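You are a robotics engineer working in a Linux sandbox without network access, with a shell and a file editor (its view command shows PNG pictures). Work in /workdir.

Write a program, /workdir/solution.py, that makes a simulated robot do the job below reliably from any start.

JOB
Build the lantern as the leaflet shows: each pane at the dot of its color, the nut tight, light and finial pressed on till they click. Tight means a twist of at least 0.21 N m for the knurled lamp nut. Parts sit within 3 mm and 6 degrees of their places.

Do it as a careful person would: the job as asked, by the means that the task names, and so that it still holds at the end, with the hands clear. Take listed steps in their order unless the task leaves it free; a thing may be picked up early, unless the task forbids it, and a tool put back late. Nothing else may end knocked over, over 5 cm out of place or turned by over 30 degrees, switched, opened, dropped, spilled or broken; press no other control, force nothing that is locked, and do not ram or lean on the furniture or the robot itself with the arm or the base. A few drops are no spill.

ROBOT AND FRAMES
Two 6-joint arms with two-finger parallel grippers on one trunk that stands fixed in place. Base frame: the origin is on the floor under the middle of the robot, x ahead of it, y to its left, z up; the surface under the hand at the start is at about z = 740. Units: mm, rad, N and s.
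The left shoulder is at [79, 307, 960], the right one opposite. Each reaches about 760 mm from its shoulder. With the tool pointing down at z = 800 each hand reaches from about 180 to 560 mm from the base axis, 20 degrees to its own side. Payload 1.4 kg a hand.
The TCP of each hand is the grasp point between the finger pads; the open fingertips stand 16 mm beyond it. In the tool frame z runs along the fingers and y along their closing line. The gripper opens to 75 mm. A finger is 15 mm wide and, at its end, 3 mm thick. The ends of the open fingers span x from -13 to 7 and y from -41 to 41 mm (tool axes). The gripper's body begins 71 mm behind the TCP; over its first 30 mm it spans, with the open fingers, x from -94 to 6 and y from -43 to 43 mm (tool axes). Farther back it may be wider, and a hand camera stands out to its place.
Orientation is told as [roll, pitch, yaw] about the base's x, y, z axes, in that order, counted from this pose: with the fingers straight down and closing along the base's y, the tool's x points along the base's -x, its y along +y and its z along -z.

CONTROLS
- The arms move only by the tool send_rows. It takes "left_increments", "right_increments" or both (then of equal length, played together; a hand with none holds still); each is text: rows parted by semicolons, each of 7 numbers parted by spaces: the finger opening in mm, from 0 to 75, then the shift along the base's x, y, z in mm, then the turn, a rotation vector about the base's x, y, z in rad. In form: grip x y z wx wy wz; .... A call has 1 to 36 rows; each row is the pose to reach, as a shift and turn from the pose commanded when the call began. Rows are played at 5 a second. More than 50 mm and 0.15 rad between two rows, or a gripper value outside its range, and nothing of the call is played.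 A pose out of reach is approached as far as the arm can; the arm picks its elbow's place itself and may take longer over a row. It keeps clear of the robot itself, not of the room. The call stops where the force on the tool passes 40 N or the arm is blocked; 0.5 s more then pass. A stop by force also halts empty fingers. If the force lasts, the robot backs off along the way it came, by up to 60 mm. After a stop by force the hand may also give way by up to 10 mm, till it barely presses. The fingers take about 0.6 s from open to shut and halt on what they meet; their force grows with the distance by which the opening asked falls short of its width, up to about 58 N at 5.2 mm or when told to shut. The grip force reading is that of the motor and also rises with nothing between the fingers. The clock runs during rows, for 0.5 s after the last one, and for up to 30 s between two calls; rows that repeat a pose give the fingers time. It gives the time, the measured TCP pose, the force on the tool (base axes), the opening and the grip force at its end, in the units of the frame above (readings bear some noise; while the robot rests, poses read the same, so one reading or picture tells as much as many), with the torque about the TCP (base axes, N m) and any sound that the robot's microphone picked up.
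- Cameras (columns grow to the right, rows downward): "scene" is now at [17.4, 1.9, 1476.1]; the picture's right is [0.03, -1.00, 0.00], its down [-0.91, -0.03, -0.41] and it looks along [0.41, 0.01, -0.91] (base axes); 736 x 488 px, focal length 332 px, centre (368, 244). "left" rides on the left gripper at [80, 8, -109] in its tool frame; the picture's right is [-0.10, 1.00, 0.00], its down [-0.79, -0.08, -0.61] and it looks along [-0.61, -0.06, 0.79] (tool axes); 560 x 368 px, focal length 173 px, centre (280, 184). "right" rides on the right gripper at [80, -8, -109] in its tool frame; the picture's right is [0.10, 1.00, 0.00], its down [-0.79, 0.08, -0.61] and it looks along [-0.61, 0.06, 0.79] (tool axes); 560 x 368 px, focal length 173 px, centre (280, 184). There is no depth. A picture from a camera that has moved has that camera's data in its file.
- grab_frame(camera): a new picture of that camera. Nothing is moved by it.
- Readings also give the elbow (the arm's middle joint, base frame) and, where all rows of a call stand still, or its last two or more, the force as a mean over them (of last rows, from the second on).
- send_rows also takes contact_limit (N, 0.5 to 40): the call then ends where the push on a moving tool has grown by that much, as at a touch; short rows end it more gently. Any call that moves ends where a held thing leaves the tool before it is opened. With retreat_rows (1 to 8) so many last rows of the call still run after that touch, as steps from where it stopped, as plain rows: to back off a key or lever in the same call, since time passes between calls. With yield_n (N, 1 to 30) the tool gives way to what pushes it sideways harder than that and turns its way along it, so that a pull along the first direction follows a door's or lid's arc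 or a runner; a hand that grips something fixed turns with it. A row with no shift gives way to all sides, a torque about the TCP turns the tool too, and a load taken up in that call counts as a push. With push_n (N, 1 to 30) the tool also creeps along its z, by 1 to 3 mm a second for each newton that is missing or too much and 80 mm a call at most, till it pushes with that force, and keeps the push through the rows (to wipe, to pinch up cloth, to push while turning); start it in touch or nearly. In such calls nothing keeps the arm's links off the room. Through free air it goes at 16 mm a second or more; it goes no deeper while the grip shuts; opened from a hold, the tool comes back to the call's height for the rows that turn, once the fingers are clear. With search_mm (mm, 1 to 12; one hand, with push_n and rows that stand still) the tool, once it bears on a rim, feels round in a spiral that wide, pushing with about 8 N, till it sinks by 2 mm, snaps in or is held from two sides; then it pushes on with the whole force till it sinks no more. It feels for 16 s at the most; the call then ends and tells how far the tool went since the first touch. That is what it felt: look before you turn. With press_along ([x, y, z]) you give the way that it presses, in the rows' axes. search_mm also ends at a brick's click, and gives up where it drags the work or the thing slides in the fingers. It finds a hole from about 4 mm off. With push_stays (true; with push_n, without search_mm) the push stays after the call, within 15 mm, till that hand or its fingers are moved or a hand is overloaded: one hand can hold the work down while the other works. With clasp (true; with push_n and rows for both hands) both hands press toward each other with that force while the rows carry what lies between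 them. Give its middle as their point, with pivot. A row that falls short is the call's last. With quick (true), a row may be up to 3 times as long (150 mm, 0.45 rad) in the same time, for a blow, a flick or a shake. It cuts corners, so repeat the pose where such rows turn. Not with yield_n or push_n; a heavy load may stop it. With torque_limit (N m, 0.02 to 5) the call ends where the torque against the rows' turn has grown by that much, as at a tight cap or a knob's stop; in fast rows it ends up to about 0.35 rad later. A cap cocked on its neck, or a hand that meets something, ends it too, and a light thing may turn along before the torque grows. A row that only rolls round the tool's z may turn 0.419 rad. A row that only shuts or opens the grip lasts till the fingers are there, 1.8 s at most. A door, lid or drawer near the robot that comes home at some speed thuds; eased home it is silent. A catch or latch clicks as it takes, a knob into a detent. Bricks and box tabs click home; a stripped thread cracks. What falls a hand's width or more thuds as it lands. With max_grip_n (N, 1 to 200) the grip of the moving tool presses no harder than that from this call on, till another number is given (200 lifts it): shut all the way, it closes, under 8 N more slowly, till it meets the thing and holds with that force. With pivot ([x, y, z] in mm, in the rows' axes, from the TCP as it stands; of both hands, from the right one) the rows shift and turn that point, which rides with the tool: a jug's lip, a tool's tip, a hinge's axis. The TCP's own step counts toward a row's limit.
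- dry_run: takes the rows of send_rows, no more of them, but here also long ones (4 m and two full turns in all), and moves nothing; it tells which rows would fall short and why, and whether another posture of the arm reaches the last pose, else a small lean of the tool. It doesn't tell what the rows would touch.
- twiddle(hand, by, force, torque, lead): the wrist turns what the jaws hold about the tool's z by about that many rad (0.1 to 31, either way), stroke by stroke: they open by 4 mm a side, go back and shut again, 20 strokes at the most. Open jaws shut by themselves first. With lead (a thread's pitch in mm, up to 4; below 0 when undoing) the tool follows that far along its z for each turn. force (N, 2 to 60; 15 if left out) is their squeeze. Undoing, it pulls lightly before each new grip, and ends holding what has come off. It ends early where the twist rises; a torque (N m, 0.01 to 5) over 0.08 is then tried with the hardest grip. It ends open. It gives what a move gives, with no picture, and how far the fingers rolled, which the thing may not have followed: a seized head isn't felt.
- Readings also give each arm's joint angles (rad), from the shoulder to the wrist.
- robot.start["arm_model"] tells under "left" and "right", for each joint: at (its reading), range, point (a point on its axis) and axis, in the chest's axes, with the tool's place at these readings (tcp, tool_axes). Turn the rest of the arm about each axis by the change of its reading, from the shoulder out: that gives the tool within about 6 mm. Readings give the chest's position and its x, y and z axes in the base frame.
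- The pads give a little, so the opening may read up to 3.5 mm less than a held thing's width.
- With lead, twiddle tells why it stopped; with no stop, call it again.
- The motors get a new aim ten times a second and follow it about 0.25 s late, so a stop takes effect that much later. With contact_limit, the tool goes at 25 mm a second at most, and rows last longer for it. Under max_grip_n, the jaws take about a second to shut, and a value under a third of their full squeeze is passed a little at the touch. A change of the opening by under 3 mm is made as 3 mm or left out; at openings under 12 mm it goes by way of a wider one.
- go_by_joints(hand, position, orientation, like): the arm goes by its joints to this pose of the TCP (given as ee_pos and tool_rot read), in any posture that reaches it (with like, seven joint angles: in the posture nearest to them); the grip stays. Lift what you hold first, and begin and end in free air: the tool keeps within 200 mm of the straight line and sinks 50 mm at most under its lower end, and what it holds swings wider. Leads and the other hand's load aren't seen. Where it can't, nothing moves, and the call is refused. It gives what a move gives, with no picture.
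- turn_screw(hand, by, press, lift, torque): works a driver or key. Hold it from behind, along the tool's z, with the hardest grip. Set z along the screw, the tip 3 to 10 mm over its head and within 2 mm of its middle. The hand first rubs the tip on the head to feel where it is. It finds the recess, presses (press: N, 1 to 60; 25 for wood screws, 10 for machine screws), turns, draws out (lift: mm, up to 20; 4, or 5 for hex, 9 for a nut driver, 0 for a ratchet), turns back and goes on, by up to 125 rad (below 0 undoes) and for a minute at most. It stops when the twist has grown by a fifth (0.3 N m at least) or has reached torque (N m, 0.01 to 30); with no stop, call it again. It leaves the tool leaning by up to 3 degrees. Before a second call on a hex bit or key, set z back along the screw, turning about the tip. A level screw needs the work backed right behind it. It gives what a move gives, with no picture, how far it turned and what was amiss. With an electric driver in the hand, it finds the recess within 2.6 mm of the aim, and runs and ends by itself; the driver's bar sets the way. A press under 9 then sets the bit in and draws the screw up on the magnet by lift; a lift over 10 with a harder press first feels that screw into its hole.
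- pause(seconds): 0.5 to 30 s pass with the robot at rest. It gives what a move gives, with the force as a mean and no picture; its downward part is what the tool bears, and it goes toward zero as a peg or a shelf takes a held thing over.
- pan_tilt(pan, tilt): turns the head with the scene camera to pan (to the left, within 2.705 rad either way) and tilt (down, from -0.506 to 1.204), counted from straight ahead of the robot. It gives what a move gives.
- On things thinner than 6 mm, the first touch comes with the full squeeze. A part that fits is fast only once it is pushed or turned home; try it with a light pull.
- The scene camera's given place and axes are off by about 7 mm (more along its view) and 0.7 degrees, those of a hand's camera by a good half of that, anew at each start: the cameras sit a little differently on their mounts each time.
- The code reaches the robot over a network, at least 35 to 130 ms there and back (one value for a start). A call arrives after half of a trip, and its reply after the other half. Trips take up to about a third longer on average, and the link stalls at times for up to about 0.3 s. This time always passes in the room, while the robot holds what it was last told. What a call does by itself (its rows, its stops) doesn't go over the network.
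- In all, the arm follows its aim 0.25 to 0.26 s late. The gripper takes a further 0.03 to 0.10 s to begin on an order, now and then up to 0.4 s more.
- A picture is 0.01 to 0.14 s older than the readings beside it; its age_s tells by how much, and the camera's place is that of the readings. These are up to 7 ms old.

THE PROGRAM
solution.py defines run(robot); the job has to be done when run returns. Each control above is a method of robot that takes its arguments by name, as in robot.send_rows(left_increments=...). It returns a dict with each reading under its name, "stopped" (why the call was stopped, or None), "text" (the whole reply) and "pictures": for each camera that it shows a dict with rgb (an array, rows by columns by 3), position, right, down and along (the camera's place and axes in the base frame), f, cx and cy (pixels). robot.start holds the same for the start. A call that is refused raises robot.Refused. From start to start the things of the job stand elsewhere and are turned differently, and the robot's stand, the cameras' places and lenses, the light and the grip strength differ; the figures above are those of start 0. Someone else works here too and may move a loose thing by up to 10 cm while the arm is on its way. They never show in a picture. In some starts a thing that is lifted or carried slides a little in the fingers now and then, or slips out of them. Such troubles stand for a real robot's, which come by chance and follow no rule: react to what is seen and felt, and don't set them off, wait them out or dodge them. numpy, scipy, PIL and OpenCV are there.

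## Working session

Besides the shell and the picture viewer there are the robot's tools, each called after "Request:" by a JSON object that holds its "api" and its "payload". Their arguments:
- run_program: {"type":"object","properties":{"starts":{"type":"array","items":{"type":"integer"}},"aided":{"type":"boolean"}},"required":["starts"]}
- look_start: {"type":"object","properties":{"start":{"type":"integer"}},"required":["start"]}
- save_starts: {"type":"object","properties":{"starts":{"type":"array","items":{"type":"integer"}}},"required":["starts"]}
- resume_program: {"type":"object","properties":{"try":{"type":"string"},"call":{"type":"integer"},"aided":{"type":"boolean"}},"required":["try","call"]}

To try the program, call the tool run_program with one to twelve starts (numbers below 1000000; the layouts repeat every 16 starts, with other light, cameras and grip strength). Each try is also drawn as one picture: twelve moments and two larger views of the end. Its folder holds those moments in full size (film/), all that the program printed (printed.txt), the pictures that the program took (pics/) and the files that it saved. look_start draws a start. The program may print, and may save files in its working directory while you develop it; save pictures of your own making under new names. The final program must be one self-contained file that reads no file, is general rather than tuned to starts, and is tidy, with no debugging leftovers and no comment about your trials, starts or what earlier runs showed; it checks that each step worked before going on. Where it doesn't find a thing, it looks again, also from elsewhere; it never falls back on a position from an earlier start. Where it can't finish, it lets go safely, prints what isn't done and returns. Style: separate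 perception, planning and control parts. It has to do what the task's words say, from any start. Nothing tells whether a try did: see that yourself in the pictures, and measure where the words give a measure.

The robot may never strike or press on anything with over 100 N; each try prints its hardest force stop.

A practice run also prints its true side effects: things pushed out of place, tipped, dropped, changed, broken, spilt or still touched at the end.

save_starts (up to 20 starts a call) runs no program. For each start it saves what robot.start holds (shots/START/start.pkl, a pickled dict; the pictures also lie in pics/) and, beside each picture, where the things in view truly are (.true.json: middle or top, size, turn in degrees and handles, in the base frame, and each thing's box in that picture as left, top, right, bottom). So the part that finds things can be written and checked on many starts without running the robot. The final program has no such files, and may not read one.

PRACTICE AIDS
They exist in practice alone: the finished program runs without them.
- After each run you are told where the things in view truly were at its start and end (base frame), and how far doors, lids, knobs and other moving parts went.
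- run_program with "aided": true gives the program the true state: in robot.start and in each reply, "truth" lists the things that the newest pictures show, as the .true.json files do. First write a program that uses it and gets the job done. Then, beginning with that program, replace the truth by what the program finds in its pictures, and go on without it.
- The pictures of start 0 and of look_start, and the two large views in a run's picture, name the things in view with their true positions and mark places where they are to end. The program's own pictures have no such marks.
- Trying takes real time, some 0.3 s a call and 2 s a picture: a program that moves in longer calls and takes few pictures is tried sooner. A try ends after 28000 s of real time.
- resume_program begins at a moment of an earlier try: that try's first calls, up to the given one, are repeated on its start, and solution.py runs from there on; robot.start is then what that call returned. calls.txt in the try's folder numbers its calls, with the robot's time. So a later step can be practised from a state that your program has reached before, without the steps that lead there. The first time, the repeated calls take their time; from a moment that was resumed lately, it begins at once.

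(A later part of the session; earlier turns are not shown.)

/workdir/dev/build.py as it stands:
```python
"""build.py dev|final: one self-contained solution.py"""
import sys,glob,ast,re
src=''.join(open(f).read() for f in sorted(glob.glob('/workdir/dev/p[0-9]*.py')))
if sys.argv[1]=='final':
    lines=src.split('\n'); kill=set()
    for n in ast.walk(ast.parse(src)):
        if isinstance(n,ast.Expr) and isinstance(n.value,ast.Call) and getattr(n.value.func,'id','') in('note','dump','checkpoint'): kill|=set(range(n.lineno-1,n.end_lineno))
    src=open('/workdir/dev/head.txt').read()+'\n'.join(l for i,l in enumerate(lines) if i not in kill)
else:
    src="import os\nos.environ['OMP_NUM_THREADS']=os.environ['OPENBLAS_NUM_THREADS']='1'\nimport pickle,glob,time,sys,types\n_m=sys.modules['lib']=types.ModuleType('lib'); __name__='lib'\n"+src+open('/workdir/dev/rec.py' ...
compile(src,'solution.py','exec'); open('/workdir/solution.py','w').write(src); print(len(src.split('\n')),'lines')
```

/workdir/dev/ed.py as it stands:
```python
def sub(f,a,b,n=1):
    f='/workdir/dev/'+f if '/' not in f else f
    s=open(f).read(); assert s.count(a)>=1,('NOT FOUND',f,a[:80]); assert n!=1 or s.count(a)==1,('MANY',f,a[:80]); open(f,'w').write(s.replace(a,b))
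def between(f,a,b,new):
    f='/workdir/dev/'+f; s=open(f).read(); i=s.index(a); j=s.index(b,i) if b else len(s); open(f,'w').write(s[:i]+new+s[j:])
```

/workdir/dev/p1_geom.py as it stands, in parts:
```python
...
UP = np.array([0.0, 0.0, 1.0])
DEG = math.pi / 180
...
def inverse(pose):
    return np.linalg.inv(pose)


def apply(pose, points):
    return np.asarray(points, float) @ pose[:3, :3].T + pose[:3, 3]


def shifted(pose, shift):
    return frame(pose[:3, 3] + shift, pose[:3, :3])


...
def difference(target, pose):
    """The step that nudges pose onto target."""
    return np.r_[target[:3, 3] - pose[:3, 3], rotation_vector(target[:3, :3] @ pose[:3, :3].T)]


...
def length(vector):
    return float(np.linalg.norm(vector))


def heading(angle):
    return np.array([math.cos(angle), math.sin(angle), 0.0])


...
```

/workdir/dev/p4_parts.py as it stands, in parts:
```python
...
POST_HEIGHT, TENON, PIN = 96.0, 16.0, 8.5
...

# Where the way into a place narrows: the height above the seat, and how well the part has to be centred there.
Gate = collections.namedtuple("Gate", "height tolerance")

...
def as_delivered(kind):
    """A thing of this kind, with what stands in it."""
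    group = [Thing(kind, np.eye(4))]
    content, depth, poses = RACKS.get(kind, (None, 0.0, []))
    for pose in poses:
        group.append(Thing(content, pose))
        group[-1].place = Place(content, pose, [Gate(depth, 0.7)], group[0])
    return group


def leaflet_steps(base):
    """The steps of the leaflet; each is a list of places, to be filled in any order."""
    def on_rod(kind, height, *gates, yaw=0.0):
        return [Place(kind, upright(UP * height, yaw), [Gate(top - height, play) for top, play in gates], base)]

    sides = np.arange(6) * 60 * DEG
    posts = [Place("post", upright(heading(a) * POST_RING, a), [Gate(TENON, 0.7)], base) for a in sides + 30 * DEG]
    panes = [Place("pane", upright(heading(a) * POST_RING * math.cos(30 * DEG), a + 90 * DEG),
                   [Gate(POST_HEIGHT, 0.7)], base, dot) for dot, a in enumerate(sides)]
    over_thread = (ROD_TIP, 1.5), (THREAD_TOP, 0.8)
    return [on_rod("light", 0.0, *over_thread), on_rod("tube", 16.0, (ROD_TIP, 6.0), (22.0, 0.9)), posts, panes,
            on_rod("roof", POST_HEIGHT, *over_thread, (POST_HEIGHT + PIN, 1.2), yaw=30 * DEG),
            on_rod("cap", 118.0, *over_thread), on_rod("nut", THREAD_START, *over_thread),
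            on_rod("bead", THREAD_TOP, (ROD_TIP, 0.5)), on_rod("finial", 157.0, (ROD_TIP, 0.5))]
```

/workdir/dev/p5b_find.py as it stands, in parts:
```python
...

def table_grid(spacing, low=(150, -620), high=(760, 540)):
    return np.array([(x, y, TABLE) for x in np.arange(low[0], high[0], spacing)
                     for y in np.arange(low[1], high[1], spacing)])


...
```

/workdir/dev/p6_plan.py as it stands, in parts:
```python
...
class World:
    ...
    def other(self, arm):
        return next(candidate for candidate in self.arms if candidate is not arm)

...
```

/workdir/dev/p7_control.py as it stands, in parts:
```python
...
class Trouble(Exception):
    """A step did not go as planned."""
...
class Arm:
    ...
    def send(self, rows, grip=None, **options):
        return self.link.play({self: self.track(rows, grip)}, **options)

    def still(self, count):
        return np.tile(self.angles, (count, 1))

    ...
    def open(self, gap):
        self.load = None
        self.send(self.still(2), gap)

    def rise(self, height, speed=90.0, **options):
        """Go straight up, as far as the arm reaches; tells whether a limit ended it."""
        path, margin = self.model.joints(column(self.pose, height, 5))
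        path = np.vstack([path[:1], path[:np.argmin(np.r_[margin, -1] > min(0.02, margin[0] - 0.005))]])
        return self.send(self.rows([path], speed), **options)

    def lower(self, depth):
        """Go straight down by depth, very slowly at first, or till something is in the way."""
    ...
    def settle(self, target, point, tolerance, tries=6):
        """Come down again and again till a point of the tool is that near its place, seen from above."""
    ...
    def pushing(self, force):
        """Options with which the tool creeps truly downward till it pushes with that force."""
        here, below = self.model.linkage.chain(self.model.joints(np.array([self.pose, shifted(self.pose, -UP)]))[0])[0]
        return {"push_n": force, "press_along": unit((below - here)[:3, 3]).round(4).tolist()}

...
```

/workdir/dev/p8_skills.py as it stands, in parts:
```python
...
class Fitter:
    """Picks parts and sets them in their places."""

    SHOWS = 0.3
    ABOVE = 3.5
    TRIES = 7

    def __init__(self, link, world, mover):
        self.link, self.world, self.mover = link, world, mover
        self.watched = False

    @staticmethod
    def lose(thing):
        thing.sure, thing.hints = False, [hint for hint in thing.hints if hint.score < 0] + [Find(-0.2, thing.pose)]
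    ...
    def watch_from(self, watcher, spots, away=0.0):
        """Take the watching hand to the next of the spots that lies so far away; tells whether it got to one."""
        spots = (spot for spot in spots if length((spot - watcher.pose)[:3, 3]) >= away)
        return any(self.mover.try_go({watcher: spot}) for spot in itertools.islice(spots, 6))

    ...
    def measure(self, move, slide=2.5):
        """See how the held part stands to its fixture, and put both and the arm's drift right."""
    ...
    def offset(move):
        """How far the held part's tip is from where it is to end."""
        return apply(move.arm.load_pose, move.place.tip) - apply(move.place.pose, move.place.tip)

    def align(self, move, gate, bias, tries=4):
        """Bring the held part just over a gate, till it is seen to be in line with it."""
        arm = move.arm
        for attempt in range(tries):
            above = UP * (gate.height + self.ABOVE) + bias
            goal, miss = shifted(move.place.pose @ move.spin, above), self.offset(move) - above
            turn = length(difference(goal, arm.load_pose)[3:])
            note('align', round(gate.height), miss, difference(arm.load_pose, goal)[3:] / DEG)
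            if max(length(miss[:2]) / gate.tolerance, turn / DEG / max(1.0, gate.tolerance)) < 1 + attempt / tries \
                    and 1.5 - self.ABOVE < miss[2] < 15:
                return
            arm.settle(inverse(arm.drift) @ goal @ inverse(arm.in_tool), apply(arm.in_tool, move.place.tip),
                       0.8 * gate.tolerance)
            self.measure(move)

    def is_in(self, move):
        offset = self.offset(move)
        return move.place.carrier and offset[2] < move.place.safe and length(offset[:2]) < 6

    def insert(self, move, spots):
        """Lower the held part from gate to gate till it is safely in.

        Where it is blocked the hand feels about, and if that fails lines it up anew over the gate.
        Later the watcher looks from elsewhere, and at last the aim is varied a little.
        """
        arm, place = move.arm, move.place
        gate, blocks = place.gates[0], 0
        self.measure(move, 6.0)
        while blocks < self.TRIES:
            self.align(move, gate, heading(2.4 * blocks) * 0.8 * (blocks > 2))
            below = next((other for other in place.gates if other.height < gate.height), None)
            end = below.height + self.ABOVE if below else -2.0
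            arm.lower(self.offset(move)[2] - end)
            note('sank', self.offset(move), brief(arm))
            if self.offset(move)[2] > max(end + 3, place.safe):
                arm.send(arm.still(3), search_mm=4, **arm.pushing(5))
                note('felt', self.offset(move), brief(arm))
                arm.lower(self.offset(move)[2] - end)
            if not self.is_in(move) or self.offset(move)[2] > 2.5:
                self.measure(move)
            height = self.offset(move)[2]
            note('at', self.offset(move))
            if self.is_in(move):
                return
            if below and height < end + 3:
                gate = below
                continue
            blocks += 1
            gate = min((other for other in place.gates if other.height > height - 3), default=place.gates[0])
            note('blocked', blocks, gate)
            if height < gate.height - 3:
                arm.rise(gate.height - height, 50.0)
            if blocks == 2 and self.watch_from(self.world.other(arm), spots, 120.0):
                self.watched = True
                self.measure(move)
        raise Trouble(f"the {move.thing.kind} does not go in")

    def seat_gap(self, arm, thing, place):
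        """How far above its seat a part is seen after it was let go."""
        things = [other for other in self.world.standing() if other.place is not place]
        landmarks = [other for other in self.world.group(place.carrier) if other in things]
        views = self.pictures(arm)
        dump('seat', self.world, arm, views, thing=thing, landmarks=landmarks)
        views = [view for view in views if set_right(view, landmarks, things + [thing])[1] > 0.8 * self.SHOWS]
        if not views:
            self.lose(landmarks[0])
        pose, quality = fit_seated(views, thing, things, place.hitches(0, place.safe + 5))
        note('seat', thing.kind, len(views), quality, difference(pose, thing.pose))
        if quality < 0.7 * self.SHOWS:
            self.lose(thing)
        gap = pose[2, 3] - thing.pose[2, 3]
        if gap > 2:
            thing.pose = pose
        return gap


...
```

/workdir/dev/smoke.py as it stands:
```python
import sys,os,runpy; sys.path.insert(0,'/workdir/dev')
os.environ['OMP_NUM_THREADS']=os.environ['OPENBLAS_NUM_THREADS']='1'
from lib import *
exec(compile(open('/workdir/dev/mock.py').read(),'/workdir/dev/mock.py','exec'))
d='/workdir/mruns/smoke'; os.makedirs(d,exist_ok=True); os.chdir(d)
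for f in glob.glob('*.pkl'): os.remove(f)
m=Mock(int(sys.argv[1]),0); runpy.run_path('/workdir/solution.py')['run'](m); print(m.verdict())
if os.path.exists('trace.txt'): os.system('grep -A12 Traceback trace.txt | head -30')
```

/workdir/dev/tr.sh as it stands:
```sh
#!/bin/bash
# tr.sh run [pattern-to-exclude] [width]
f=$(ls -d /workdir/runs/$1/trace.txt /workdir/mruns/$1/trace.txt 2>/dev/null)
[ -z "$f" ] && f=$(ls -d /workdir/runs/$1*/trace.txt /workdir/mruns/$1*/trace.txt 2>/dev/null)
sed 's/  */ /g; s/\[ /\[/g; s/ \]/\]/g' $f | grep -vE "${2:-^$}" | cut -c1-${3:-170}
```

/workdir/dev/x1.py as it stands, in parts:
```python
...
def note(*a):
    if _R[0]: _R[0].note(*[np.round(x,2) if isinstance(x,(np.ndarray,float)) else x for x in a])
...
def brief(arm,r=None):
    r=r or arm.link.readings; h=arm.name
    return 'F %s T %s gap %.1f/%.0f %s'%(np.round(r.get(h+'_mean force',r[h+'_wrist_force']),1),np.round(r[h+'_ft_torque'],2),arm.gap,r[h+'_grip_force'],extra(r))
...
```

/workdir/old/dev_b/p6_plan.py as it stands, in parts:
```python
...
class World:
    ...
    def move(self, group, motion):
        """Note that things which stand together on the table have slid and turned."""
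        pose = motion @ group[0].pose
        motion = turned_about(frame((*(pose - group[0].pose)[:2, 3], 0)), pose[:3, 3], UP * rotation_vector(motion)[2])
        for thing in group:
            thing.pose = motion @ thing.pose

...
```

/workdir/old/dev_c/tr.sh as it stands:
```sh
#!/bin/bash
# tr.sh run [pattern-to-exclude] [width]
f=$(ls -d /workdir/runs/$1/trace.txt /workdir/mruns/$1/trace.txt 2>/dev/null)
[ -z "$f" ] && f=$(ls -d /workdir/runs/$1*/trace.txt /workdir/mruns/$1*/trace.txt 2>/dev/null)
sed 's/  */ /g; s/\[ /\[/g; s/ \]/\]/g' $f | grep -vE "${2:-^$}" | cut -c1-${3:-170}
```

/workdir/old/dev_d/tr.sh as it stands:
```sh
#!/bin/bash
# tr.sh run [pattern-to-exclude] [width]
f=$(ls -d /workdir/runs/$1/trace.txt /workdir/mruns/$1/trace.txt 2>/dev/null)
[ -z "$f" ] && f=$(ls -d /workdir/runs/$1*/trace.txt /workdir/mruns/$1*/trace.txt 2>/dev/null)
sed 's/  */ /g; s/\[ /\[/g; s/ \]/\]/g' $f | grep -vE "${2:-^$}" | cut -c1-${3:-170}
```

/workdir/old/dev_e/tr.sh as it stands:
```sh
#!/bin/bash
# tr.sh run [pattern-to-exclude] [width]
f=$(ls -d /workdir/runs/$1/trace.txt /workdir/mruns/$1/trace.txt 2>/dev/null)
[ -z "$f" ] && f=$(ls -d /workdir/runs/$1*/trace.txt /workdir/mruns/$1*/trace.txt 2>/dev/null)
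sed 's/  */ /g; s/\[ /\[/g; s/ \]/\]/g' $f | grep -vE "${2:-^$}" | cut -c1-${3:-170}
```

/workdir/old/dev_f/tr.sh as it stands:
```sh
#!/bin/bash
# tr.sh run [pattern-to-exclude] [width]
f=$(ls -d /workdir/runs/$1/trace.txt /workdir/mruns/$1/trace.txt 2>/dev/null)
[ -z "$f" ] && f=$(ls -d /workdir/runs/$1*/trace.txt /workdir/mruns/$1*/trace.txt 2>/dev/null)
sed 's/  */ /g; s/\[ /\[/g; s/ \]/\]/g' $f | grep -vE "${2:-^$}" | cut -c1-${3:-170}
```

```bash
cd /workdir; python - <<'E'
import json,glob,collections,numpy as np
D=collections.defaultdict(list)
for f in glob.glob('shots/*/pics/*scene*.true.json'):
    for t in json.load(open(f))['things']: D[t['name'].split()[-1]].append(t['centre'])
for k,v in D.items(): v=np.array(v); print(k,len(v),v.min(0).round(),v.max(0).round())
E
cat dev/mock.py
```

```text
tube 16 [ 200. -487.  770.] [608. 133. 770.]
post 96 [412.  76. 807.] [592. 373. 807.]
pane 96 [ 416. -459.  793.] [556. -39. 793.]
roof 16 [257. 186. 751.] [351. 418. 751.]
cap 16 [ 188. -400.  745.] [646.  22. 745.]
bead 16 [ 226. -436.  749.] [655. 204. 749.]
"""dev: kinematic mock of the robot with a flat-shaded renderer"""
COL={'base':(165,115,80),'roof':(170,120,85),'post rack':(140,110,65),'pane rack':(140,110,65),'light':(196,195,184),'tube':(166,168,160),'post':(150,115,55),
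     'cap':(150,120,45),'nut':(140,112,48),'bead':(20,140,150),'finial':(150,120,45),'leaflet':(200,199,188),'stand':(70,70,72),'hand':(38,38,40)}
PANE=[(50,80,200),(50,150,70),(225,130,40),(140,60,190),(200,40,45),(215,190,40)]
def _hull(c): return np.unique(ConvexHull(c).equations.round(5),axis=0),c
def _disc(c,r,z,n=16,phase=0): return _hull(np.vstack([at_height(regular_polygon(r,n,phase,c),z+d) for d in(-.08,.08)]))
@functools.lru_cache(None)
def _solids(shape,kind):
    out=[(_hull(h),None) for h in shape.hulls]; dark=(60,61,58) if kind in('light','tube') else (30,22,15)
    if kind=='base':
        for k in range(6):
            a=(30+60*k)*DEG; out+=[(_disc(heading(a)*POST_RING,8.25,0,3,a+math.pi),dark),(_disc(heading(60*k*DEG)*DOT_RING,6.4,0),PANE[k])]
    if kind=='roof':
        out+=[(_disc(c,3.8,z),dark) for c in regular_polygon(POST_RING,6) for z in(0,7.5)]+[(_disc((0,0),5.2,z),dark) for z in(0,22)]
    if kind in('light','tube','cap','nut','bead'):
        out+=[(_disc((0,0),{'tube':15.5,'bead':3.1}.get(kind,5.1),z),dark) for z in(0,shape.bounds[1][2])]
    if kind=='finial': out.append((_disc((0,0),3,0),dark))
    return out
SNAP={'light':15,'finial':3}
TABLETOP=Shape().box((100,-560,700),(800,900,740)); ROD=(150,120,60)
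def render(cam,f,w,h,items,rng,S=1.5):
    W,H=int(w*S),int(h*S); F=f*S; Z=np.full((H,W),1e6,np.float32); I=np.full((H,W,3),(150,150,140),np.float32)
    X=((np.arange(W)+.5-W/2)/F).astype(np.float32); Y=((np.arange(H)+.5-H/2)/F).astype(np.float32); back=inverse(cam); light=unit((0.35,0.45,0.8))
    for shape,kind,pose,col in items:
        T=back@pose
        for i,((pl,c),c2) in enumerate(_solids(shape,kind)):
            loc=apply(T,c)
            if loc[:,2].max()<5: continue
            if loc[:,2].min()>3:
                px=loc[:,:2]/loc[:,2:]*F+(W/2,H/2); lo=np.maximum(px.min(0).astype(int)-1,0); hi=np.minimum(px.max(0).astype(int)+2,(W,H))
            elif kind in('table','leaflet','stand'): lo,hi=(0,0),(W,H)
            else: continue
            if hi[0]<=lo[0] or hi[1]<=lo[1]: continue
            n=(pl[:,:3]@T[:3,:3].T); d=pl[:,3]-n@T[:3,3]; n=n.astype(np.float32); x=X[lo[0]:hi[0]][None]; y=Y[lo[1]:hi[1]][:,None]
            if (d<=0).all(): continue
            # inverse depth
            en=np.full((y.size,x.size),1e6,np.float32); lv=np.zeros_like(en); idx=np.zeros(en.shape,np.int8)
            for k in range(len(d)):
                q=(n[k,0]*x+n[k,2])+n[k,1]*y; q*=np.float32(-1/(d[k] or 1e-6))
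                if d[k]>0: m=q<en; np.minimum(en,q,out=en); idx[m]=k
                else: np.maximum(lv,q,out=lv)
            z=Z[lo[1]:hi[1],lo[0]:hi[0]]; m=(en>lv)&(en*z>1)
            nw=pl[:,:3]@pose[:3,:3].T; sh=(0.62+0.38*(nw@light)/0.8*np.where(nw@light>0,1,0.5))
            cc=ROD if kind=='base' and 0<i<3 else c2 or col
            z[m]=1/en[m]; I[lo[1]:hi[1],lo[0]:hi[0]][m]=(sh[:,None]*cc)[idx[m]]
    I=cv2.GaussianBlur(cv2.resize(I,(w,h),interpolation=cv2.INTER_AREA),(0,0),0.5)
    return (I+rng.normal(0,1.5,I.shape)).clip(0,255).astype(np.uint8)
class Mock:
    class Refused(Exception): pass
    def __init__(s,lay,seed=0,events=None,out=None):
        s.rng=rng=np.random.default_rng(lay+100*seed); st=pickle.load(open(f'/workdir/shots/{lay}/start.pkl','rb')); L=pickle.load(open('/workdir/tmp/layouts.pkl','rb'))[lay]
        s.st=st; s.arms={}; s.clock=0; s.events=events or (lambda m,what,a:None); s.pics=0; s.calls=0; s.cpu=0; s.out=out; s.problems=[]; s.last=time.process_time()
        for n,side in SIDES.items():
            a=type('A',(),{})(); a.name=n; a.side=side; a.model=Calibration(side,st['chest position']); a.model.values=rng.normal(size=24)*Calibration.SPREAD*np.r_[[.8]*18,[.3]*6]
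            a.cmd=frame(st[n+'_ee_pos'],Rotation.from_euler('xyz',st[n+'_tool_rot']).as_matrix()@TOOL_DOWN); a.read=a.cmd.copy(); a.angles=a.model.linkage.joints(a.read)[0]
            a.gap=75.; a.load=None; a.in_tool=None; a.force=0; a.torque=0; a.carried=None; a.turn=None; s.arms[n]=a
        s.W=W=World(list(s.arms.values()))
        for kind,P in L.items():
            g=as_delivered(kind); move_all(g,P); W.things+=g; W.places+=[t.place for t in g[1:]]
        for t,d in zip(W.of_kind('pane'),rng.permutation(6)): t.dot=int(d)
        s.base=W.of_kind('base')[0]; s.steps=leaflet_steps(s.base); W.places+=[p for ps in s.steps for p in ps]; s.nut=0.; s.home={id(t):t.pose.copy() for t in W.things}
        s.head=View(st['pictures']['scene']).told; s.pan,s.tilt=st['head pan, tilt']; s.head0=(s.head,s.pan,s.tilt); s.head_err=np.r_[rng.normal(size=3)*(3,3,6),rng.normal(size=3)*0.007]
        s.heard=False; s.start=s.reply(); s.start['pictures']={c:s.picture(c) for c in('scene','left','right')}
    def say(s,*a):
        s.problems.append(' '.join(map(str,a))); note('MOCK',*a)
    def tool(s,a): return a.model.tool(a.angles)
    def picture(s,c):
        items=[(TABLETOP,'table',np.eye(4),(122,141,127))]+[(t.shape,t.kind,t.pose,PANE[t.dot] if t.kind=='pane' else COL[t.kind]) for t in s.W.things]
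        items+=[(Hand.shape(a.side,round(a.gap)),'hand',s.tool(a),COL['hand']) for a in s.arms.values()]
        if c=='scene': told=s.head; true=nudged(told,s.head_err); f,w,h=s.st['pictures']['scene']['f'],736,488
        else:
            a=s.arms[c]; told=a.read@Calibration.MOUNTS[a.side]; true=s.tool(a)@a.model.mount(); f,w,h=173.,560,368
        s.pics+=1; rgb=render(true,f,w,h,items,s.rng)
        if s.out: cv2.imwrite(f'{s.out}/{s.calls:04d}_{c}.png',rgb[...,::-1])
        return dict(rgb=rgb,position=told[:3,3],right=told[:3,0],down=told[:3,1],along=told[:3,2],f=f,cx=w/2,cy=h/2)
    def enter(s):
        d=time.process_time()-s.last; s.cpu+=d; s.clock+=d+0.1; s.calls+=1; s.events(s,'call',None)
    def reply(s,stopped=None,text=''):
        r={'stopped':stopped,'text':text+('\nheard: snap' if s.heard else ''),'clock':round(s.clock,1),'chest position':s.st['chest position'],'pictures':{}}; s.heard=False
        for n,a in s.arms.items():
            r.update({n+'_ee_pos':a.read[:3,3].round(1).tolist(),n+'_tool_rot':Rotation.from_matrix(a.read[:3,:3]@TOOL_DOWN).as_euler('xyz').round(3).tolist(),
                      n+'_wrist_force':[0,0,3+a.force],n+'_ft_torque':[0,0,a.torque],n+'_finger_gap':a.gap,n+'_grip_force':0})
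        s.last=time.process_time(); return r
    def grab_frame(s,camera):
        s.enter(); p=s.picture(camera); r=s.reply(); r['pictures'][camera]=p; return r
    def pause(s,seconds):
        s.enter(); return s.reply()
    def pan_tilt(s,pan,tilt):
        s.enter(); H,p0,t0=s.head0; H=turned_about(H,H[:3,3],UP*-p0); H=turned_about(H,H[:3,3],np.array([0,tilt-t0,0])); s.head=turned_about(H,H[:3,3],UP*pan); s.clock+=1; return s.reply()
    def place_of(s,t,P,reach=7):
        for p in s.W.places:
            if p.kind==t.kind and s.W.is_free(p):
                o=apply(P,p.tip)-apply(p.pose,p.tip)
                if length(o[:2])<reach and lean_of(P)<0.3: return p,o
        return None,None
    def support(s,a,T,search,force):
        """shift that contact gives the tool"""
        t=a.load; P=T@a.in_tool; p,o=s.place_of(t,P,14); old=apply(t.pose,p.tip)[2]-apply(p.pose,p.tip)[2] if p else 0
        if p is None or o[2]>p.entry and old>p.entry-1:
            low=apply(P,t.shape.corners)[:,2].min(); return UP*max(0,TABLE-low)
        play=99
        for g in p.gates:
            if o[2]<g.height:
                if old>=g.height-.3 and min(play,length(o[:2]))>(4.5 if search else g.tolerance+0.7): return UP*(g.height-o[2])
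                play=g.tolerance*1.5 if g is not p.gates[-1] and g.tolerance>1 else .3
        snap=SNAP.get(t.kind,0); floor=0
        if snap and not getattr(t,'snapped',False):
            if o[2]<snap and max((snap-o[2])*2.5,force or 0)>getattr(s,'snap_n',{}).get(t.kind,13): t.snapped=True; s.heard=True
            else: floor=snap
        return np.r_[-o[:2]*max(0,1-play/max(length(o[:2]),1e-6)),max(0,floor-o[2])]
    def grip(s,a,g):
        T=s.tool(a)
        if a.load or a.turn is not None:
            if g>a.gap+1:
                t,a.load,a.carried,a.turn=a.load,None,None,None
                if t: s.drop(t)
                a.gap=g
            return
        if g<a.gap:
            for t in s.W.standing():
                if t.kind in HANDLING:
                    loc=apply(inverse(T)@t.pose,t.shape.corners); pad=apply(inverse(t.pose)@T,np.array([(x,y,z) for x in(-5,0,5) for y in np.arange(-a.gap/2,a.gap/2,.5) for z in(4,9,14)]))
                    ins=t.shape.clearance(pad)<0
                    if ins.any():
                        y=apply(inverse(T)@t.pose,pad[ins])[:,1]; w=np.ptp(y)+.5
                        if w>g:
                            a.gap=w-1; c=(y.max()+y.min())/2
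                            if abs(c)>3: s.say('off-centre grip',t.kind,round(c,1))
                            if t.kind=='nut' and t.place: a.turn=yaw_of(T); return
                            if getattr(t,'snapped',0): s.say('regrip of snapped',t.kind)
                            a.inside=t.place; t.place=None; a.load=t; a.in_tool=shifted(inverse(T)@t.pose,(0,-c,0)); t.pose=T@a.in_tool; a.carried=(t.shape,a.in_tool); a.since=s.calls; return
        a.gap=g
    def drop(s,t,scatter=0):
        p,o=s.place_of(t,t.pose,3)
        if p and o[2]<p.entry+1:
            n=HANDLING[t.kind].turns; e=wrap(yaw_of(t.pose)-yaw_of(p.pose),2*math.pi/n) if n<24 else 0
            if abs(e)>5*DEG: s.say('turned',t.kind,e/DEG)
            snap=SNAP.get(t.kind,0)
            t.pose=upright(p.pose[:3,3]+UP*(snap if snap and not getattr(t,'snapped',0) else 0),yaw_of(t.pose)-e); t.place=p
        else:
            low=apply(t.pose,t.shape.corners)[:,2].min()
            if low>TABLE+4: s.say('dropped',t.kind,t.pose[:3,3].round())
            if low>TABLE+4 or t.kind in('post','pane','finial') and lean_of(t.pose)<1:
                rest=upright((0,0,0),s.rng.uniform(-3,3))@LOOKS[t.kind][1][0][0]
                for k in range(500):
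                    c=np.r_[t.middle[:2]+s.rng.normal(size=2)*(scatter+k),TABLE]; t2=shifted(rest,c-apply(rest,t.shape.middle)*(1,1,0))
                    if s.W.clearance(apply(t2,t.shape.corners),[t]).min()>4: break
                t.pose=t2
            else:
                if lean_of(t.pose)<0.3: t.pose=upright(t.pose[:3,3],yaw_of(t.pose))
                t.pose=shifted(t.pose,UP*(TABLE-apply(t.pose,t.shape.corners)[:,2].min()))
    def send_rows(s,left_increments=None,right_increments=None,push_n=None,press_along=None,search_mm=None,torque_limit=None,quick=False,max_grip_n=None,contact_limit=None,yield_n=None):
        s.enter(); R={n:np.array([r.split() for r in t.split(';')],float) for n,t in(('left',left_increments),('right',right_increments)) if t}
        k=3 if quick else 1; N=len(list(R.values())[0]); stopped=None; text=''
        for r in R.values():
            d=np.diff(np.vstack([np.zeros(7),r]),axis=0)
            if len(r)!=N or N>36 or np.linalg.norm(d[:,1:4],axis=1).max()>50*k or np.linalg.norm(d[:,4:],axis=1).max()>.15*k or r[:,0].min()<0 or r[:,0].max()>75:
                s.say('refused',np.linalg.norm(d[:,1:4],axis=1).max(),np.linalg.norm(d[:,4:],axis=1).max()); raise s.Refused('rows')
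        C={n:s.arms[n].cmd.copy() for n in R}; creep=0; worst={}; noise={n:np.r_[s.rng.normal(size=3)*.3,0,0,0]*(np.abs(R[n][:,1:]).max()>1e-3) for n in R}
        for i in range(N):
            s.clock+=.2
            for n,r in R.items():
                a=s.arms[n]
                if abs(r[i,0]-a.gap)>1:
                    if i==0 and np.abs(r[0,1:]).max()<1e-3: s.clock+=.6
                    s.grip(a,r[i,0])
                if push_n and a.turn is None: creep+=3.2*(1+1.5*(i==N-1))
                a.cmd=nudged(C[n],r[i,1:]+np.r_[np.array(press_along or (0,0,0))*creep,0,0,0]); read=nudged(a.cmd,noise[n]); ang,m=a.model.linkage.joints(read)
                if m<-0.03: s.say('out of reach',n,m.round(2)); text='out of reach'; continue
                T=a.model.tool(ang); a.force=0; a.torque=0
                if a.load:
                    sh=s.support(a,T,search_mm,push_n)
                    if length(sh)>0:
                        read=shifted(read,sh); ang=a.model.linkage.joints(read)[0]; T=a.model.tool(ang); a.force=sh[2]*2.5
                        if push_n and sh[2]>0: a.cmd=read.copy(); creep-=sh[2]; a.force=push_n
                        if contact_limit and a.force>contact_limit: a.cmd=read.copy(); stopped='contact'; a.force=0
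                        if a.force>40: s.say('force',a.force); stopped='force'
                    a.load.pose=T@a.in_tool
                a.read,a.angles=read,ang
                if a.turn is not None:
                    nut=s.W.of_kind('nut')[0]; d=wrap(a.turn-yaw_of(T)); a.turn=yaw_of(T); s.nut+=d; full=2*math.pi*(THREAD_START-NUT_SEAT)
                    nut.pose=shifted(nut.place.pose,-UP*min(s.nut,full)/2/math.pi); a.torque=max(0,s.nut-full)/DEG*0.004; s.tq=a.torque
                    if torque_limit and a.torque>torque_limit: stopped='torque'
                s.events(s,'row',a)
            for n in R:
                a=s.arms[n]; ig=[a.load] if a.load else [t for t in s.W.standing() if a.turn is not None and t.kind=='nut']
                rm=s.W.room(a,a.angles,a.gap,ignore=ig,others=World.NOBODY)[0]
                if a.load and not s.place_of(a.load,a.load.pose,12)[0]:
                    pts=apply(a.load.pose,a.load.shape.corners); rm=min(rm,s.W.clearance(pts).min())
                o=s.W.other(a); rm2=distances_between(arm_balls(a,a.angles,a.gap,a.carried),arm_balls(o,o.angles,o.gap,o.carried)).min()+25
                if min(rm,rm2)<worst.get(n,(0,))[0]: worst[n]=(round(min(rm,rm2),1),'arms' if rm2<rm else 'thing',i,s.tool(a)[:3,3].round())
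            if stopped: break
        for n,w in worst.items():
            if w[0]<-1: s.say('collision',n,*w)
        s.clock+=.5; return s.reply(stopped,text)
    def verdict(s):
        bad=[p.kind for ps in s.steps for p in ps if not any(t.place is p and t.dot==p.dot and (getattr(t,'snapped',0) or t.kind not in SNAP) for t in s.W.things)]
        return 'missing %s tq %.2f clock %.0f cpu %.0f calls %d pics %d problems %d %s'%(bad,getattr(s,'tq',0),s.clock,s.cpu,s.calls,s.pics,len(s.problems),s.problems[:6])
```

```bash
cd /workdir; grep -h "TROUBLE" runs/0{2[0-9],3[0-2]}*/trace.txt | sed 's/\[[0-9]*\] //' | sort | uniq -c | sort -rn | head -30; grep -l "has left" runs/*/trace.txt; ls runs | cut -c1-3 | uniq -c | tr '\n' ' '; cat tmp/a6.py
```

```text
     18 TROUBLE the bead does not go in
      9 TROUBLE an arm was held up: out of reach
      5 TROUBLE the fingers do not get round the post
      5 TROUBLE no hand can bring a pane to its place
      4 TROUBLE the tube is not where it was
      4 TROUBLE the post does not go in
      4 TROUBLE the light is not where it was
      4 TROUBLE the fingers do not get round the cap
      4 TROUBLE the base is not where it was
      4 TROUBLE an arm was held up: stopped in row 1 (right hand): the force on the tool passed its limit at 40 N (the readings are from after the stop); the commanded pose is now the measured one
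      3 TROUBLE the tube is not home
      3 TROUBLE the light does not go in
      3 TROUBLE the finial is not where it was
      3 TROUBLE the fingers do not get round the pane
      3 TROUBLE the fingers do not get round the finial
      3 TROUBLE the fingers do not get round the bead
      3 TROUBLE an arm was held up: stopped in row 3 (right hand): the arm was blocked (forearm on something outside); the commanded pose is now the measured one
      2 TROUBLE the pane is not where it was
      2 TROUBLE the pane has shifted in the hand
      2 TROUBLE the finial is nowhere to be seen
      2 TROUBLE the cap has left the right hand
      2 TROUBLE no hand can bring a finial to its place
      1 TROUBLE the tube has left the left hand
      1 TROUBLE the roof has shifted in the hand
      1 TROUBLE the pane does not go in
      1 TROUBLE the nut is not where it was
      1 TROUBLE the fingers do not get round the tube
      1 TROUBLE the cap is not where it was
      1 TROUBLE the bead is not where it was
      1 TROUBLE send_rows was refused: row 2 steps farther than a row can; nothing moved
runs/031_start16/trace.txt
runs/031_start21/trace.txt
runs/032_start30/trace.txt
      1 002       2 003       6 004       1 005       1 006       1 007       1 008       1 009       1 010       1 011       1 012       1 013       1 014       1 015       1 016       1 017       1 018       1 019       1 020       1 021       1 022       1 023       1 024       1 025       1 026       1 027      12 028      12 029       8 030      12 031      12 032       2 033       1 034       1 035       1 036 import re,sys,numpy as np
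for run in sys.argv[1:]:
    T=open(f'/workdir/runs/{run}/trace.txt').read().split('\n'); out=[]; first=False
    for l in T:
        m=re.search(r'MOVE \w+ (\w+) (\w+)',l)
        if m: cur=m.group(1)
        if ' shut ' in l: first=True
        m=re.search(r' measure .*dG \[([^\]]*)\]',l)
        if m:
            g=np.array(m.group(1).split(),float)
            if np.linalg.norm(g[:3])>3.2 or abs(g[4])>0.045: out.append(f"{cur}{'' if first else '*'}({g[0]:.0f},{g[2]:.0f},{g[4]*57:.0f}°)")
            first=False
    print(run,' '.join(out))
```

```bash
cd /workdir; python tmp/a6.py $(cd runs; ls -d 029* 030* 031* 032*) | awk 'NF>1' | cut -c1-220; for r in 031_start16 031_start21 032_start30; do dev/tr.sh $r 'settle|fit ' 170 | grep -B7 -A8 "has left"; echo; done
```

```text
030_start10 left(1,-6,-1°)
030_start12 right*(3,2,-1°) right(-2,4,0°) right*(2,-3,3°)
031_start16 tube*(-0,-8,8°) pane(3,-5,1°) pane(3,-5,0°)
031_start17 pane(1,-3,1°) pane(3,-5,0°) pane(3,-4,-0°) nut(1,-3,-1°)
031_start18 tube(-4,-2,-0°) pane(-1,-3,1°) pane(3,-5,1°) pane(3,-4,1°)
031_start19 pane(4,-2,1°) pane(2,-4,1°) pane(2,-5,1°) nut(2,-3,1°) bead(1,-3,0°)
031_start21 tube(3,-3,1°) post(3,3,1°) pane(2,-2,0°) pane(4,-2,0°)
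031_start22 tube*(1,-10,7°) pane(3,-3,1°) pane(3,-3,1°) pane(2,-5,1°) pane(2,-5,-0°) nut(3,-3,1°) bead(2,-3,-0°)
031_start23 pane*(-30,5,-21°) pane(3,-2,1°) pane(3,-4,1°) pane(3,-3,2°) pane(4,-3,1°) nut(3,-3,1°) bead(3,-4,0°)
031_start24 light(1,-3,0°) pane*(8,-5,6°) pane(2,-3,1°) pane(1,-3,1°) pane(3,-4,-0°) nut(1,-3,1°) bead(1,-4,-1°) finial*(-3,-2,-0°)
031_start25 tube(2,-3,1°) pane(3,3,1°) pane(3,-3,1°) pane(2,-5,1°) pane(3,-4,-0°) nut(1,-3,1°)
031_start26 pane(3,-3,0°) pane(3,3,-3°) roof*(3,-2,2°) nut(2,-3,1°) finial(3,-3,0°) finial*(1,-3,1°)
031_start27 light(-3,2,-1°) post*(2,-2,2°) pane*(-3,2,-2°) pane*(3,-2,2°) pane(0,9,-5°) pane(2,-2,1°) pane*(-3,2,-2°) pane*(4,-2,1°) pane*(5,-7,5°) pane(7,2,3°) pane*(1,-3,2°) nut(3,-3,1°)
032_start28 light(1,-3,-0°) tube*(-3,2,-2°) pane(3,-3,1°) pane(3,-4,0°) pane(3,-3,-0°) roof*(3,-3,10°) finial(2,-3,-0°)
032_start29 tube(1,-3,0°) pane(5,-1,1°) pane(2,-5,1°) pane(2,-4,0°) cap(1,-3,1°) nut(2,-5,1°) bead(1,-5,-0°) finial*(-2,-9,9°)
032_start30 pane(4,-2,1°) pane*(6,-3,5°) pane(7,-2,3°)
032_start31 post(2,4,-0°) pane*(5,-8,6°) pane*(3,-6,4°) pane*(2,-7,5°) pane*(3,-10,6°) pane*(14,-31,13°) pane*(5,-4,-2°)
032_start32 tube*(-0,-8,6°) tube*(-2,-3,2°) tube*(-2,-3,3°) tube*(0,-4,5°) pane(1,-5,-0°) pane(2,-4,-1°)
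032_start33 pane(1,-3,0°) pane(3,-4,1°) pane(3,2,-3°) finial(3,-1,-1°)
032_start34 light(2,-7,-1°) pane*(2,3,-0°) pane(3,-3,1°) pane(3,-3,1°) bead(2,-3,-1°) finial(5,-2,1°) finial*(4,-7,20°)
032_start35 light*(-2,3,-1°) tube*(1,-7,6°) tube*(-0,-6,3°) tube*(-1,-3,-1°) tube*(0,-4,4°) tube*(-2,1,-4°) tube(-4,2,-6°) tube*(2,-7,5°) tube*(-1,-5,3°) pane(-2,-4,1°) pane(-3,-3,-1°) pane(2,-4,-0°) nut(1,-3,1°)
032_start36 light(0,-4,-0°) tube(4,-2,1°) pane(4,2,-1°) pane(3,-5,-0°) finial(2,-3,-0°)
032_start37 tube(3,-2,0°) tube*(3,4,-1°) pane(-0,5,-1°) pane(4,-2,1°) pane(2,-5,1°) pane(3,-4,1°) finial(3,-2,-1°)
032_start38 light(-4,4,-1°) tube(-1,-6,3°) tube*(5,-14,-0°) pane(2,-3,1°) pane(2,-4,-0°) pane(2,-5,1°) finial*(0,-4,0°)
032_start42 light(0,-4,-0°) tube(2,-2,1°) tube*(4,2,5°) tube*(5,2,6°) post*(2,-3,2°) pane(3,-2,1°) pane(3,-4,1°) pane(4,-4,1°) finial(3,-2,-0°)
[426] MOVE carry cap right 0.82 tilt 20.0 from [232.29 -102.35 740.] to [358.15 8.8 882.] clock 755.6
[426] go [('right', 3, 24)]
[428] aim cap 0.86 [112] [-0.1 2.47 -0.66 -0. -0. 0.]
[430] aim cap 0.82 [104] [0.08 0.19 0.32 -0. -0. -0.]
[432] shut [0.74 -2.08 1.48] F [-0.6 0.2 12.8] T [-0.01 0.18 0.08] gap 38.0/58 
[433] go [('left', 2, 10), ('right', 2, 23)]
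[434] stopped: stopped in row 4 (right hand): the held thing left the tool; the commanded pose is now the measured one
[434] TROUBLE the cap has left the right hand
[434] checkpoint
[436] go [('right', 2, 18)]
[438] search cap [0.72] [243. -81.94 740.]
[438] checkpoint
[438] MOVE carry cap right 1.05 tilt 30.0 from [243. -81.94 740.] to [358.15 8.8 882.] clock 781.1
[438] go [('right', 2, 21)]
[440] aim cap 0.86 [105] [-0.02 3.6 -0.46 -0. -0. -0.]
[442] aim cap 0.75 [102] [-0.94 -0.5 -1.2 -0. 0. 0.]

[542] go [('right', 2, 27)]
[544] aim cap 0.77 [110] [-1.31 -4.37 -1.52 0. 0. -0.]
[546] aim cap 0.75 [104] [1.25 0.91 0.37 0. 0. -0.]
[548] shut [0.36 1.09 0.42] F [-2.6 3.1 21.2] T [0. -0.02 -0.11] gap 38.6/54 
[549] go [('left', 2, 9), ('right', 2, 24)]
[550] stopped: stopped in row 7 (right hand): the held thing left the tool; the commanded pose is now the measured one
[550] heard: thud
[550] TROUBLE the cap has left the right hand
[550] checkpoint
[552] go [('right', 2, 16)]
[554] search cap [0.52] [382.81 -291.27 740.]
[554] checkpoint
[554] MOVE carry cap right 0.71 tilt 20.0 from [382.81 -291.27 740.] to [414.56 20.25 882.] clock 949.7
[554] go [('right', 2, 17)]
[556] aim cap 0.67 [115] [-1.21 -2.74 -0.28 -0. -0. 0.]
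[558] aim cap 0.69 [106] [1.95 0.24 -1.36 -0. 0. 0.]

[76] checkpoint
[76] MOVE carry tube left 1.41 tilt 60.0 from [230.57 -272.98 740.] to [415.82 55.2 780.] clock 124.4
[76] go [('right', 2, 19), ('left', 2, 28)]
[78] aim tube 0.67 [132] [-2.24 -1.95 1.06 0. 0. 0.]
[80] aim tube 0.66 [82] [1. -0.23 0.83 0. 0. -0.]
[82] shut [-1.8 0.83 -0.21] F [-0.8 2.4 2.5] T [0.12 -0.03 0.04] gap 36.5/16 
[83] stopped: stopped in row 6 (left hand): the held thing left the tool; the commanded pose is now the measured one
[83] TROUBLE the tube has left the left hand
[83] checkpoint
[85] go [('left', 1, 23), ('right', 1, 17)]
[87] search tube [0.75, 0.14, 0.14, 0.11] [236.88 -279.52 740.]
[87] checkpoint
[87] MOVE carry tube left 2.17 tilt 70.0 from [236.88 -279.52 740.] to [415.82 55.2 780.] clock 150.2
[87] go [('right', 1, 16), ('left', 2, 32)]
[89] aim tube 0.83 [91] [-1.51 -3.7 2.38 -0. -0. -0.]
[91] aim tube 0.71 [82] [0.25 -0.11 0.23 0. -0. 0.]
```

```bash
cd /workdir; PYTHONPATH=dev python - <<'E'
from ed import *
sub('p4_parts.py','''# Where the way into a place narrows: the height above the seat, and how well the part has to be centred there.
Gate = collections.namedtuple("Gate", "height tolerance")''','''# Where the way into a place narrows: the height above the seat, how well the part has to be centred there,
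# and whether it can be felt in (a tall part in a soft wrist only skids away).
Gate = collections.namedtuple("Gate", "height tolerance feel", defaults=(True,))''')
sub('p4_parts.py','[Gate(top - height, play) for top, play in gates]','[Gate(top - height, *rest) for top, *rest in gates]')
sub('p4_parts.py','[Gate(POST_HEIGHT, 0.7)]','[Gate(POST_HEIGHT, 0.7, False)]')
sub('p4_parts.py','(22.0, 0.9))','(22.0, 0.9, False))')
sub('p4_parts.py','[Gate(depth, 0.7)]','[Gate(depth, 0.7, content == "post")]')
sub('p5b_find.py','high=(760, 540)','high=(760, 505)')
sub('p8_skills.py','''    ABOVE = 3.5
    TRIES = 7''','''    ABOVE, BELOW = 3.5, 4.0
    TRIES = 8''')
between('p8_skills.py','    def align(','    def is_in(','''    def align(self, move, gate, bias):
        """Bring the held part just over a gate; tells whether it is seen to be in line with it."""
        arm, above = move.arm, UP * (gate.height + self.ABOVE) + bias
        for slack in (1.0, 1.25, 1.5, 1.75, 2.5):
            goal, miss = shifted(move.place.pose @ move.spin, above), self.offset(move) - above
            turn = length(difference(goal, arm.load_pose)[3:])
            note('align', round(gate.height), miss, difference(arm.load_pose, goal)[3:] / DEG)
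            if max(length(miss[:2]) / gate.tolerance, turn / DEG / max(1.0, gate.tolerance)) < slack \\
                    and 1.5 - self.ABOVE < miss[2] < 15:
                return True
            arm.settle(inverse(arm.drift) @ goal @ inverse(arm.in_tool), apply(arm.in_tool, move.place.tip),
                       0.8 * gate.tolerance)
            self.measure(move)
        return False

    def sink(self, move, level):
        """Lower the held part to a level over its seat; tells whether it got there, or at least safely in."""
        move.arm.lower(self.offset(move)[2] - level)
        note('sank', round(level), self.offset(move), brief(move.arm))
        return self.offset(move)[2] < max(level + 2.2, move.place.safe)

    def pass_gate(self, move, gate, end):
        """Try the gate with a short step, then go on down to the level end; where the part is held up, feel about."""
        arm = move.arm
        for level in (gate.height - self.BELOW, end):
            if not self.sink(move, level):
                if gate.feel:
                    arm.send(arm.still(3), search_mm=4, **arm.pushing(5))
                    note('felt', self.offset(move), brief(arm))
                if not ((gate.feel or level == end) and self.sink(move, level)):
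                    return

''')
between('p8_skills.py','    def insert(','    def seat_gap(','''    def insert(self, move, spots):
        """Lower the held part from gate to gate till it is safely in.

        Where it is blocked the hand lifts it clear and lines it up anew.
        Later the watcher looks from elsewhere, and at last the aim is varied a little.
        """
        arm, place = move.arm, move.place
        gate, blocks = place.gates[0], 0
        self.measure(move, 6.0)
        while blocks < self.TRIES:
            below = next((other for other in place.gates if other.height < gate.height), None)
            end = below.height + self.ABOVE if below else -2.0
            if self.align(move, gate, heading(2.4 * blocks) * 0.8 * (blocks > 2)):
                self.pass_gate(move, gate, end)
                if not self.is_in(move) or self.offset(move)[2] > 2.5:
                    self.measure(move)
            height = self.offset(move)[2]
            note('at', self.offset(move))
            if self.is_in(move):
                return
            if below and height < end + 3:
                gate = below
                continue
            blocks += 1
            gate = min((other for other in place.gates if other.height > height - 3), default=place.gates[0])
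            note('blocked', blocks, gate)
            arm.rise(max(gate.height + PIN + 3 - height, 1.0), 50.0)
            if blocks == 2 and self.watch_from(self.world.other(arm), spots, 120.0):
                self.watched = True
                self.measure(move)
        raise Trouble(f"the {move.thing.kind} does not go in")

''')
E
python dev/build.py dev; python dev/smoke.py 3
```

```text
2705 lines
done: light
done: tube
done: post
done: pane
done: roof
done: cap
done: nut
done: bead
done: finial
the lantern is built
missing [] tq 0.31 clock 906 cpu 59 calls 478 pics 196 problems 0 []
```

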